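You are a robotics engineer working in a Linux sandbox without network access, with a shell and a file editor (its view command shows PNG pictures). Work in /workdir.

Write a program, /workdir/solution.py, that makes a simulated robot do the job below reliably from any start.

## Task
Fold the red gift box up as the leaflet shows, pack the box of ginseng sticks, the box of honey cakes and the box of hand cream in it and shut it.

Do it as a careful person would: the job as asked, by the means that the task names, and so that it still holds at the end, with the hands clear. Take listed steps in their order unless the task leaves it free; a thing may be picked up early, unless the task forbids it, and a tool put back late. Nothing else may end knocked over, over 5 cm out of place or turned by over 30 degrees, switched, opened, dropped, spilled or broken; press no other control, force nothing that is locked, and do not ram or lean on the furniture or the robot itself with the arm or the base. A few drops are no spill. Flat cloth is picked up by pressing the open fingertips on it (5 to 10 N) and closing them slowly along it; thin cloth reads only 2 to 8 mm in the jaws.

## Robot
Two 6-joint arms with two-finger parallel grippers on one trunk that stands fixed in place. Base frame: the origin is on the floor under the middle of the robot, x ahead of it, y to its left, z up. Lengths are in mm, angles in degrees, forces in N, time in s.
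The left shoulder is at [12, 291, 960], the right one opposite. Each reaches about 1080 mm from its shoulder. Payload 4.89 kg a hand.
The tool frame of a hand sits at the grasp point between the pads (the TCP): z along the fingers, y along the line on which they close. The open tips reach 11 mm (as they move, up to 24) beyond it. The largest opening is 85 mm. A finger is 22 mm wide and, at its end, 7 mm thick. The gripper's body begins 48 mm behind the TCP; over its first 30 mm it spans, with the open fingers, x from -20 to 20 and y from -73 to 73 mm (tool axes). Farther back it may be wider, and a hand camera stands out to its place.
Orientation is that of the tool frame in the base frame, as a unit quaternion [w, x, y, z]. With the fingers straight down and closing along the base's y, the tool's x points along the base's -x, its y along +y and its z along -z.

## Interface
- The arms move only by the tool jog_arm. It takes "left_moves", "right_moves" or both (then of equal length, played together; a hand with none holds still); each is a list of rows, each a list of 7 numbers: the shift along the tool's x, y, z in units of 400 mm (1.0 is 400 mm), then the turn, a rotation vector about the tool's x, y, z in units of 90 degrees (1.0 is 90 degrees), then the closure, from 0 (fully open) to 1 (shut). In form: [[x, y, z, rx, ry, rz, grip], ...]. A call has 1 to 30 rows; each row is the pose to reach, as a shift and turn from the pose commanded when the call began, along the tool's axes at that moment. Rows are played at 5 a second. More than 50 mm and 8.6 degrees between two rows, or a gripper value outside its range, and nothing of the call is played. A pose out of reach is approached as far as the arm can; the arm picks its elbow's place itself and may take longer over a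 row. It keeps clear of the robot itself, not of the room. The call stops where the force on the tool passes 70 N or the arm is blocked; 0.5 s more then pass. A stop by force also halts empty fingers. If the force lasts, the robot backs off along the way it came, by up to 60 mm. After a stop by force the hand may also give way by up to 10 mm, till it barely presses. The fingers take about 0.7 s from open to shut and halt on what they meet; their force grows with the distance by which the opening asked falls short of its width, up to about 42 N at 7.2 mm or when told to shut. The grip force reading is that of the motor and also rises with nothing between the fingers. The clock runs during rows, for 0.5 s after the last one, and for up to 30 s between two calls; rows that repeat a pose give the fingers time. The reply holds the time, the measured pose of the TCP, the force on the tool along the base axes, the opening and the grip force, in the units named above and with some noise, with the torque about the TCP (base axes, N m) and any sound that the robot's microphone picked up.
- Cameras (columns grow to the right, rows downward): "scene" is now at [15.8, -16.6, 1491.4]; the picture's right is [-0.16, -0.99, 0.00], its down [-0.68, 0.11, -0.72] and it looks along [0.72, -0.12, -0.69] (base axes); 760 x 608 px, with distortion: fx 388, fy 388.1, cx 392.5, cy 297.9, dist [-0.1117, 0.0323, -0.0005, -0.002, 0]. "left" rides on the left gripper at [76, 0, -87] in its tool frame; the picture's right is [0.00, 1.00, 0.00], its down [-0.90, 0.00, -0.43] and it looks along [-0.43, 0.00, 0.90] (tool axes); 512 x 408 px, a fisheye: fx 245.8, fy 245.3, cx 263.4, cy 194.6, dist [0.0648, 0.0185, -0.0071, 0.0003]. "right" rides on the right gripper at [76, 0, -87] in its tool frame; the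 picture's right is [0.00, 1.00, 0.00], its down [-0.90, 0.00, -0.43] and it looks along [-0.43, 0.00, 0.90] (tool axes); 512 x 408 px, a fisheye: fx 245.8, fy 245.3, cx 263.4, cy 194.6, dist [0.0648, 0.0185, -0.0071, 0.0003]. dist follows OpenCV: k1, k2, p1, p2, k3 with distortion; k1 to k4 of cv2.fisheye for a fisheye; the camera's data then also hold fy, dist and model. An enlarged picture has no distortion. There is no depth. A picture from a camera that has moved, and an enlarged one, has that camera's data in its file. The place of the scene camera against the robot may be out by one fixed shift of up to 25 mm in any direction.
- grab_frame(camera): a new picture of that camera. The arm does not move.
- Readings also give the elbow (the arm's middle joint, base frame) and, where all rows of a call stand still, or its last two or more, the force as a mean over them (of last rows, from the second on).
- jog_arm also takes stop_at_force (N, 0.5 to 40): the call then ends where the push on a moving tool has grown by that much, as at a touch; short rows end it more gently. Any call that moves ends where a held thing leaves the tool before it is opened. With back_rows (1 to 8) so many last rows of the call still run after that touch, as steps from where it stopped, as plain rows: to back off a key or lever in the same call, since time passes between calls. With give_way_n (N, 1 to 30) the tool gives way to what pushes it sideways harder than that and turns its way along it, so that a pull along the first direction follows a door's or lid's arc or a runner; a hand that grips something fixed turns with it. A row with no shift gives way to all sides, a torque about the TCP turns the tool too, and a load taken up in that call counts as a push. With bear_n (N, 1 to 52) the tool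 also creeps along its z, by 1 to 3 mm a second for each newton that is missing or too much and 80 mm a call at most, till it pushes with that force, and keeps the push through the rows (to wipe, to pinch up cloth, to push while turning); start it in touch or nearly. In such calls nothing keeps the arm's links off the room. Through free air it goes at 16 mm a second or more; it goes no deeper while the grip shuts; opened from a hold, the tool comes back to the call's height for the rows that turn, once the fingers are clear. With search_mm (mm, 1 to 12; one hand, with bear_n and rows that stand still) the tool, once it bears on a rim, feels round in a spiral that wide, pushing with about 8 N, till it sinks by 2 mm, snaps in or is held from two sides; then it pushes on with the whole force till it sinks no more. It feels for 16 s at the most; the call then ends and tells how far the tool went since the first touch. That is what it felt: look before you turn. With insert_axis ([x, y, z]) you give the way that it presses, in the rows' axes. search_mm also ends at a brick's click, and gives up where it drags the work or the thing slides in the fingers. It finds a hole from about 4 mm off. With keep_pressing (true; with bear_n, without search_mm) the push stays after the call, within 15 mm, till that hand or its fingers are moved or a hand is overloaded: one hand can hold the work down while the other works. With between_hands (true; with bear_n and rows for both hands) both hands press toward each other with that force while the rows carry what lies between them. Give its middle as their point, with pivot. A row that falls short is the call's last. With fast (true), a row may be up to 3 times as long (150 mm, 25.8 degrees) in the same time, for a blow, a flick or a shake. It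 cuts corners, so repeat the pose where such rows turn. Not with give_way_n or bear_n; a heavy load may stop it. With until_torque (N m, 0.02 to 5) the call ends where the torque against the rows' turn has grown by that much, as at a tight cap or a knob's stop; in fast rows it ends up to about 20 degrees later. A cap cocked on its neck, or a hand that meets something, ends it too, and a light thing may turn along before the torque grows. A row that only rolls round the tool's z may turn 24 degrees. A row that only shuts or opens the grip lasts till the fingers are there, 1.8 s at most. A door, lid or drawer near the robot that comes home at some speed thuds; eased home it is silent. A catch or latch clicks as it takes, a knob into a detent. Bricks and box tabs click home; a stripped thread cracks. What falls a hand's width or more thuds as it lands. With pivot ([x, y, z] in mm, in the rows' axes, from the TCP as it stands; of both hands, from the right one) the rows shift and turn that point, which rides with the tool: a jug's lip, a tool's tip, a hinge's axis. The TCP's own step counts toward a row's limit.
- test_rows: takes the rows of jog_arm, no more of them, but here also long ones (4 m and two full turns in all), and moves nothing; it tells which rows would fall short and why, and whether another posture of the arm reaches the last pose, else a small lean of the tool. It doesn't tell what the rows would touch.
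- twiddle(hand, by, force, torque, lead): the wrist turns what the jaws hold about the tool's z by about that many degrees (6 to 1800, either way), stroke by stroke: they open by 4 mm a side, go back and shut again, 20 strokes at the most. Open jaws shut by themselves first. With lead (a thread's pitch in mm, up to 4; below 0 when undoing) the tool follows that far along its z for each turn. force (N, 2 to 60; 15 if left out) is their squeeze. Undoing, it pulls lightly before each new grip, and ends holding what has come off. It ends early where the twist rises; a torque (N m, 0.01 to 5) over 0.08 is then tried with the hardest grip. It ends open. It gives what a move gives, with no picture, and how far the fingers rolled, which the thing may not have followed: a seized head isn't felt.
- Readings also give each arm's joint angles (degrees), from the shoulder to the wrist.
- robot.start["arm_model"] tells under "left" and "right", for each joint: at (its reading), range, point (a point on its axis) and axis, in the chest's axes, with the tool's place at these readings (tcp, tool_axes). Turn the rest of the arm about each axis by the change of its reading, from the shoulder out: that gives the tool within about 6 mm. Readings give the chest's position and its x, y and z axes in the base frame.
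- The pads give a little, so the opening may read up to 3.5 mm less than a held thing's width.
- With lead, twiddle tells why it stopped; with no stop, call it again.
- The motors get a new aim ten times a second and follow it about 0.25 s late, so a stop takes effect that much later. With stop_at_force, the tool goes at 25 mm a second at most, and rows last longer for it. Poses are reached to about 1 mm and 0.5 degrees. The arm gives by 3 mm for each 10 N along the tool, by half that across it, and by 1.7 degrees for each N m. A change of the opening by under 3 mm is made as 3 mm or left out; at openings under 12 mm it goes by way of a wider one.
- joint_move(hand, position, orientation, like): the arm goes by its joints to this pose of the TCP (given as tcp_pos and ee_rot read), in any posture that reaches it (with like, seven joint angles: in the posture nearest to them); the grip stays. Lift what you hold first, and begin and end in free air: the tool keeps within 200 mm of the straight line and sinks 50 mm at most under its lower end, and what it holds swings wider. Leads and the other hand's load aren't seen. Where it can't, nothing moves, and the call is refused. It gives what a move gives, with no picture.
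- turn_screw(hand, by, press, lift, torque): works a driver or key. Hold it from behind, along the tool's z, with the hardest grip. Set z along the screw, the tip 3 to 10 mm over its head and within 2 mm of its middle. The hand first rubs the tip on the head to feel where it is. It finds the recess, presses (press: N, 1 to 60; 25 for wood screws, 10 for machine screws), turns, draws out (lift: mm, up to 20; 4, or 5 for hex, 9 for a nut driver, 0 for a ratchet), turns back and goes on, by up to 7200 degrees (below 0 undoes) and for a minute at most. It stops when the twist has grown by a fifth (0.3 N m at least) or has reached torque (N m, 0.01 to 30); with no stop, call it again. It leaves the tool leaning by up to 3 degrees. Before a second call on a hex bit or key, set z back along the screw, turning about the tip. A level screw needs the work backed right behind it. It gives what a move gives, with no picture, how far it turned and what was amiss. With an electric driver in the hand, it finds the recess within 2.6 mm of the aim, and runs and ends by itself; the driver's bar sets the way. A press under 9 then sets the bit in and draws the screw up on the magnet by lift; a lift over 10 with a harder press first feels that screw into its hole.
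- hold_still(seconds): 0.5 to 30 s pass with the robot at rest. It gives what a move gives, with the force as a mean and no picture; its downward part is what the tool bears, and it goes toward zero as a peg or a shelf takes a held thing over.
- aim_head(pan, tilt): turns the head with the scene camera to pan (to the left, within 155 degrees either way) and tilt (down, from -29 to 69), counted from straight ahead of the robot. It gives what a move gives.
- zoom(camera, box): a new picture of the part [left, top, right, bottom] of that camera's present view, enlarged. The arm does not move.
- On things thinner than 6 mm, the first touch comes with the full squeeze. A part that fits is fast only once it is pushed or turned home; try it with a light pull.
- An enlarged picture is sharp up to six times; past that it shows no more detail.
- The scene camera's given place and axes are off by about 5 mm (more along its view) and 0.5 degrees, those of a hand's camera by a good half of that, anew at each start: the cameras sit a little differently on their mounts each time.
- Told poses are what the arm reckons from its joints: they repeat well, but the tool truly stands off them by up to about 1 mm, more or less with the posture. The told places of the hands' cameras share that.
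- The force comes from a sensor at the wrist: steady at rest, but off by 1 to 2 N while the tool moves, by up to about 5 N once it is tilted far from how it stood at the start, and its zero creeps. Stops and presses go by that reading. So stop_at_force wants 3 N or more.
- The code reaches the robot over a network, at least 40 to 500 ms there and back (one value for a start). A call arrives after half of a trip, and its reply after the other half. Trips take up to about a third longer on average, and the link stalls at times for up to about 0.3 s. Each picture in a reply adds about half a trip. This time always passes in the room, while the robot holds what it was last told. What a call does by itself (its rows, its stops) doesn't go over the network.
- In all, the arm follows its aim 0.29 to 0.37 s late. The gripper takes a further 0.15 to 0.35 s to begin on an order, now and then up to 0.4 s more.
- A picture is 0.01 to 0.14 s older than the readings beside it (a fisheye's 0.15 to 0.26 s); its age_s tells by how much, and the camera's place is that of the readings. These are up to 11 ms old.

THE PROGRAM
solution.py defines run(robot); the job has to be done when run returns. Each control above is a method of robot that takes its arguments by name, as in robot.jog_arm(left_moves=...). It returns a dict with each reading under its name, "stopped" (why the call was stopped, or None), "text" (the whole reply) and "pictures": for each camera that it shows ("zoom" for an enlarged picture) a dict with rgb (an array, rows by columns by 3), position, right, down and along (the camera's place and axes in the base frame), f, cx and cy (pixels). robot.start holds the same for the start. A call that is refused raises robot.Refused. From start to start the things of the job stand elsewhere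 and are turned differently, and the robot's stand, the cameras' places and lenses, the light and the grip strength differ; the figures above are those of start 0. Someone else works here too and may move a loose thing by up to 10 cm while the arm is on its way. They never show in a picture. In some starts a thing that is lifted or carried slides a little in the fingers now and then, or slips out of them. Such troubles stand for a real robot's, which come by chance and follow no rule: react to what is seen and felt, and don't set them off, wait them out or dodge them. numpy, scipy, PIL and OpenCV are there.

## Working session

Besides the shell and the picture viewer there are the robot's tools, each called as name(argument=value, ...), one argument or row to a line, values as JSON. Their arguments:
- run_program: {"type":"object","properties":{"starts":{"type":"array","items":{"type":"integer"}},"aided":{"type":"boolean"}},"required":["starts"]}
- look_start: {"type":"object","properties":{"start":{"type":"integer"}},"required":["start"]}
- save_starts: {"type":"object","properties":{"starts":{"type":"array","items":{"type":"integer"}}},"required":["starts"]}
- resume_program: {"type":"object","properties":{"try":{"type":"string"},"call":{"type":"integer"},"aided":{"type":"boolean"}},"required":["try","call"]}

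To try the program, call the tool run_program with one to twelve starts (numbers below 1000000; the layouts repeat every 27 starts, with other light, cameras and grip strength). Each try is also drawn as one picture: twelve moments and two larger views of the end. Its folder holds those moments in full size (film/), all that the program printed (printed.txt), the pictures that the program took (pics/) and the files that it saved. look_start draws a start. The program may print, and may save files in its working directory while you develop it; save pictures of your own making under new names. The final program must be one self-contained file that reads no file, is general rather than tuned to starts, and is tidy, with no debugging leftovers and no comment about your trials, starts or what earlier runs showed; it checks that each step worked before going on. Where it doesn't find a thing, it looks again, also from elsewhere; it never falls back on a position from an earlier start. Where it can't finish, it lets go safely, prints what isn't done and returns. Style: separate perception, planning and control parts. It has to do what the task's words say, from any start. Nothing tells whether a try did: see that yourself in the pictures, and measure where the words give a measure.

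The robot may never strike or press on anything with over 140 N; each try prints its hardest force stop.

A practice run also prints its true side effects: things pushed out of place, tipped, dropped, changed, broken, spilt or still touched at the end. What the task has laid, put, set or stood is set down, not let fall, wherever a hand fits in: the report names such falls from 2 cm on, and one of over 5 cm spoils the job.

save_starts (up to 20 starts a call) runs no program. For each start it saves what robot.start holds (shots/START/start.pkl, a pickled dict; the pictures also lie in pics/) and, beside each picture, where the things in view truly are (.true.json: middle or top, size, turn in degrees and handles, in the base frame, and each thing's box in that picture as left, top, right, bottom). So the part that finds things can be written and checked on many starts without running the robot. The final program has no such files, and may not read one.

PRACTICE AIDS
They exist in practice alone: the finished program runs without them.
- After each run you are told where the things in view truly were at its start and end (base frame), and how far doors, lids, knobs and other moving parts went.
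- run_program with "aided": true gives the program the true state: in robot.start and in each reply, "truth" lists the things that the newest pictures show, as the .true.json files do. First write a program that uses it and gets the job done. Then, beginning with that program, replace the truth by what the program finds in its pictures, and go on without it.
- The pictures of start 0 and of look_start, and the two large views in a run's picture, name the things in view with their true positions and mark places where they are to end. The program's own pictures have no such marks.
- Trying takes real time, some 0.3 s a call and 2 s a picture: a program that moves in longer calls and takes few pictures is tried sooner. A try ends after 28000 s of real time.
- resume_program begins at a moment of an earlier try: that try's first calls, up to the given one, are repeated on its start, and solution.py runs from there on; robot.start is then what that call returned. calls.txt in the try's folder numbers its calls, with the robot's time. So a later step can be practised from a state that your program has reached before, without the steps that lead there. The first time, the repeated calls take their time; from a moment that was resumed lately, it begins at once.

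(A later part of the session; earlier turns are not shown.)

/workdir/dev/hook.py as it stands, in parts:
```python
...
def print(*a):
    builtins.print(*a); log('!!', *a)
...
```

View /workdir/tmp/s.jpg

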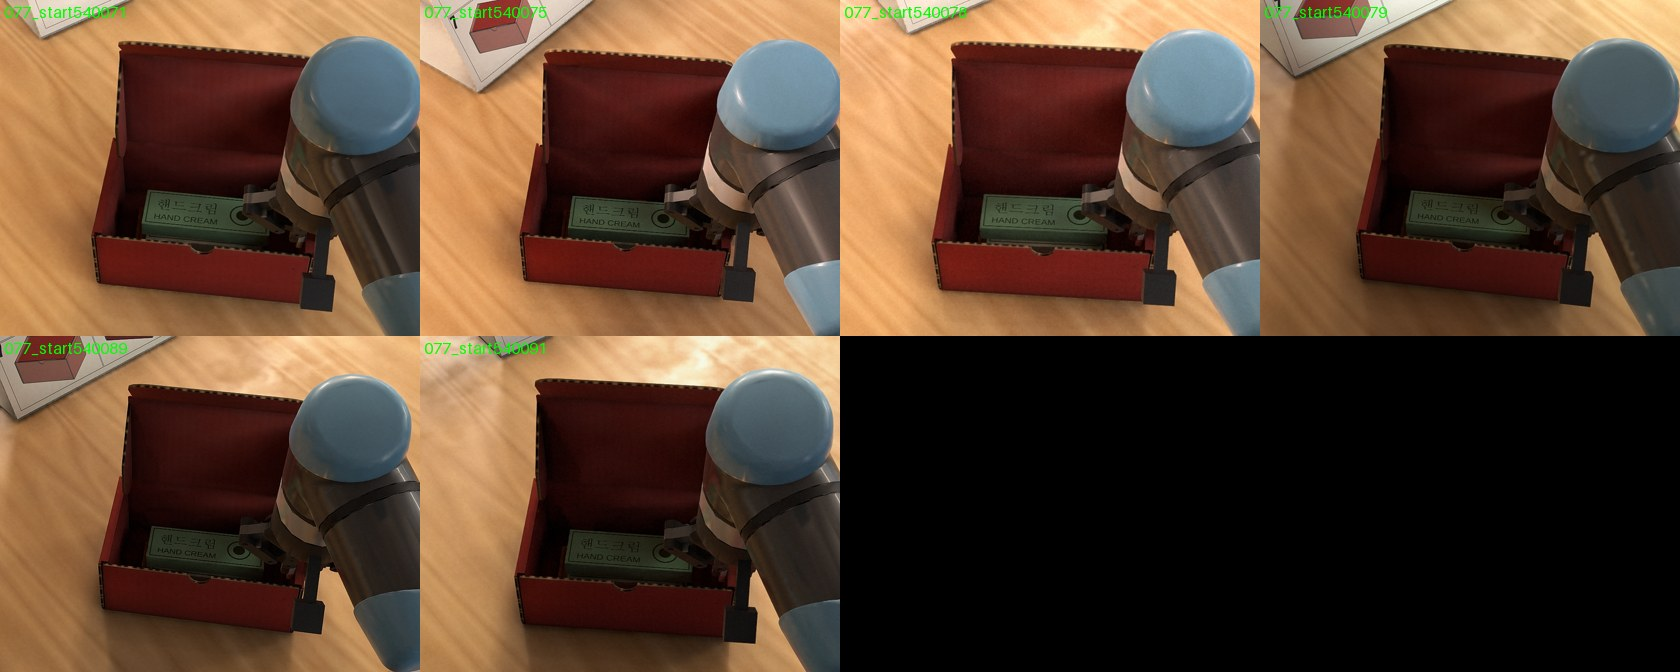

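```bash
cd /workdir && python3 - <<'E'
import glob,os
from PIL import Image,ImageDraw
rows=[]
for s,calls in (('540089',[262,287,305,333]),('540091',[259,284,303,331])):
    d=f'runs/077_start{s}/'
    names=sorted(os.path.basename(p) for p in glob.glob(d+'pics/*.png'))
    L=[l.split() for l in open(d+'calls.txt')]
    # pictures are numbered by call plus one per extra picture: match by order of picture calls
    pc=[int(l[0]) for l in L if l[3] in('grab_frame','zoom')]
    names=[n for n in names if not n.startswith('000')]
    print(s,len(pc),len(names))
    m=dict(zip(pc,names))
    last=[int(l[0]) for i,l in enumerate(L) if l[3]=='zoom' and L[i-1][3]=='jog_arm' and int(l[0])>calls[-1]]
    rows.append([(f'{s} call {c}',d+'pics/'+m[c]) for c in calls+last[:1]])
W=Image.new('RGB',(5*340,2*272))
for r,row in enumerate(rows):
    for c,(t,p) in enumerate(row):
        im=Image.open(p).convert('RGB').resize((340,272)); ImageDraw.Draw(im).text((2,2),t,fill=(0,255,0)); W.paste(im,(c*340,r*272))
W.save('tmp/s.jpg',quality=90)
E
```

```text
540089 154 154
540091 149 149
```

View /workdir/tmp/s.jpg

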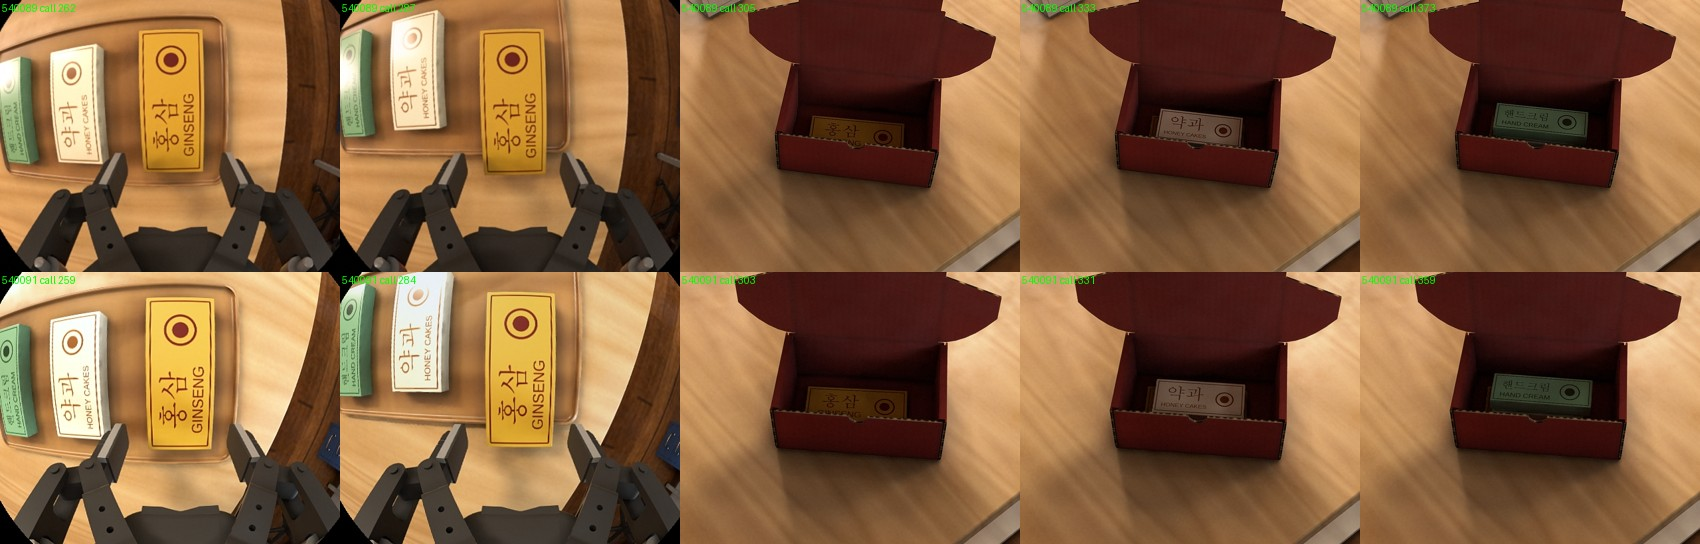

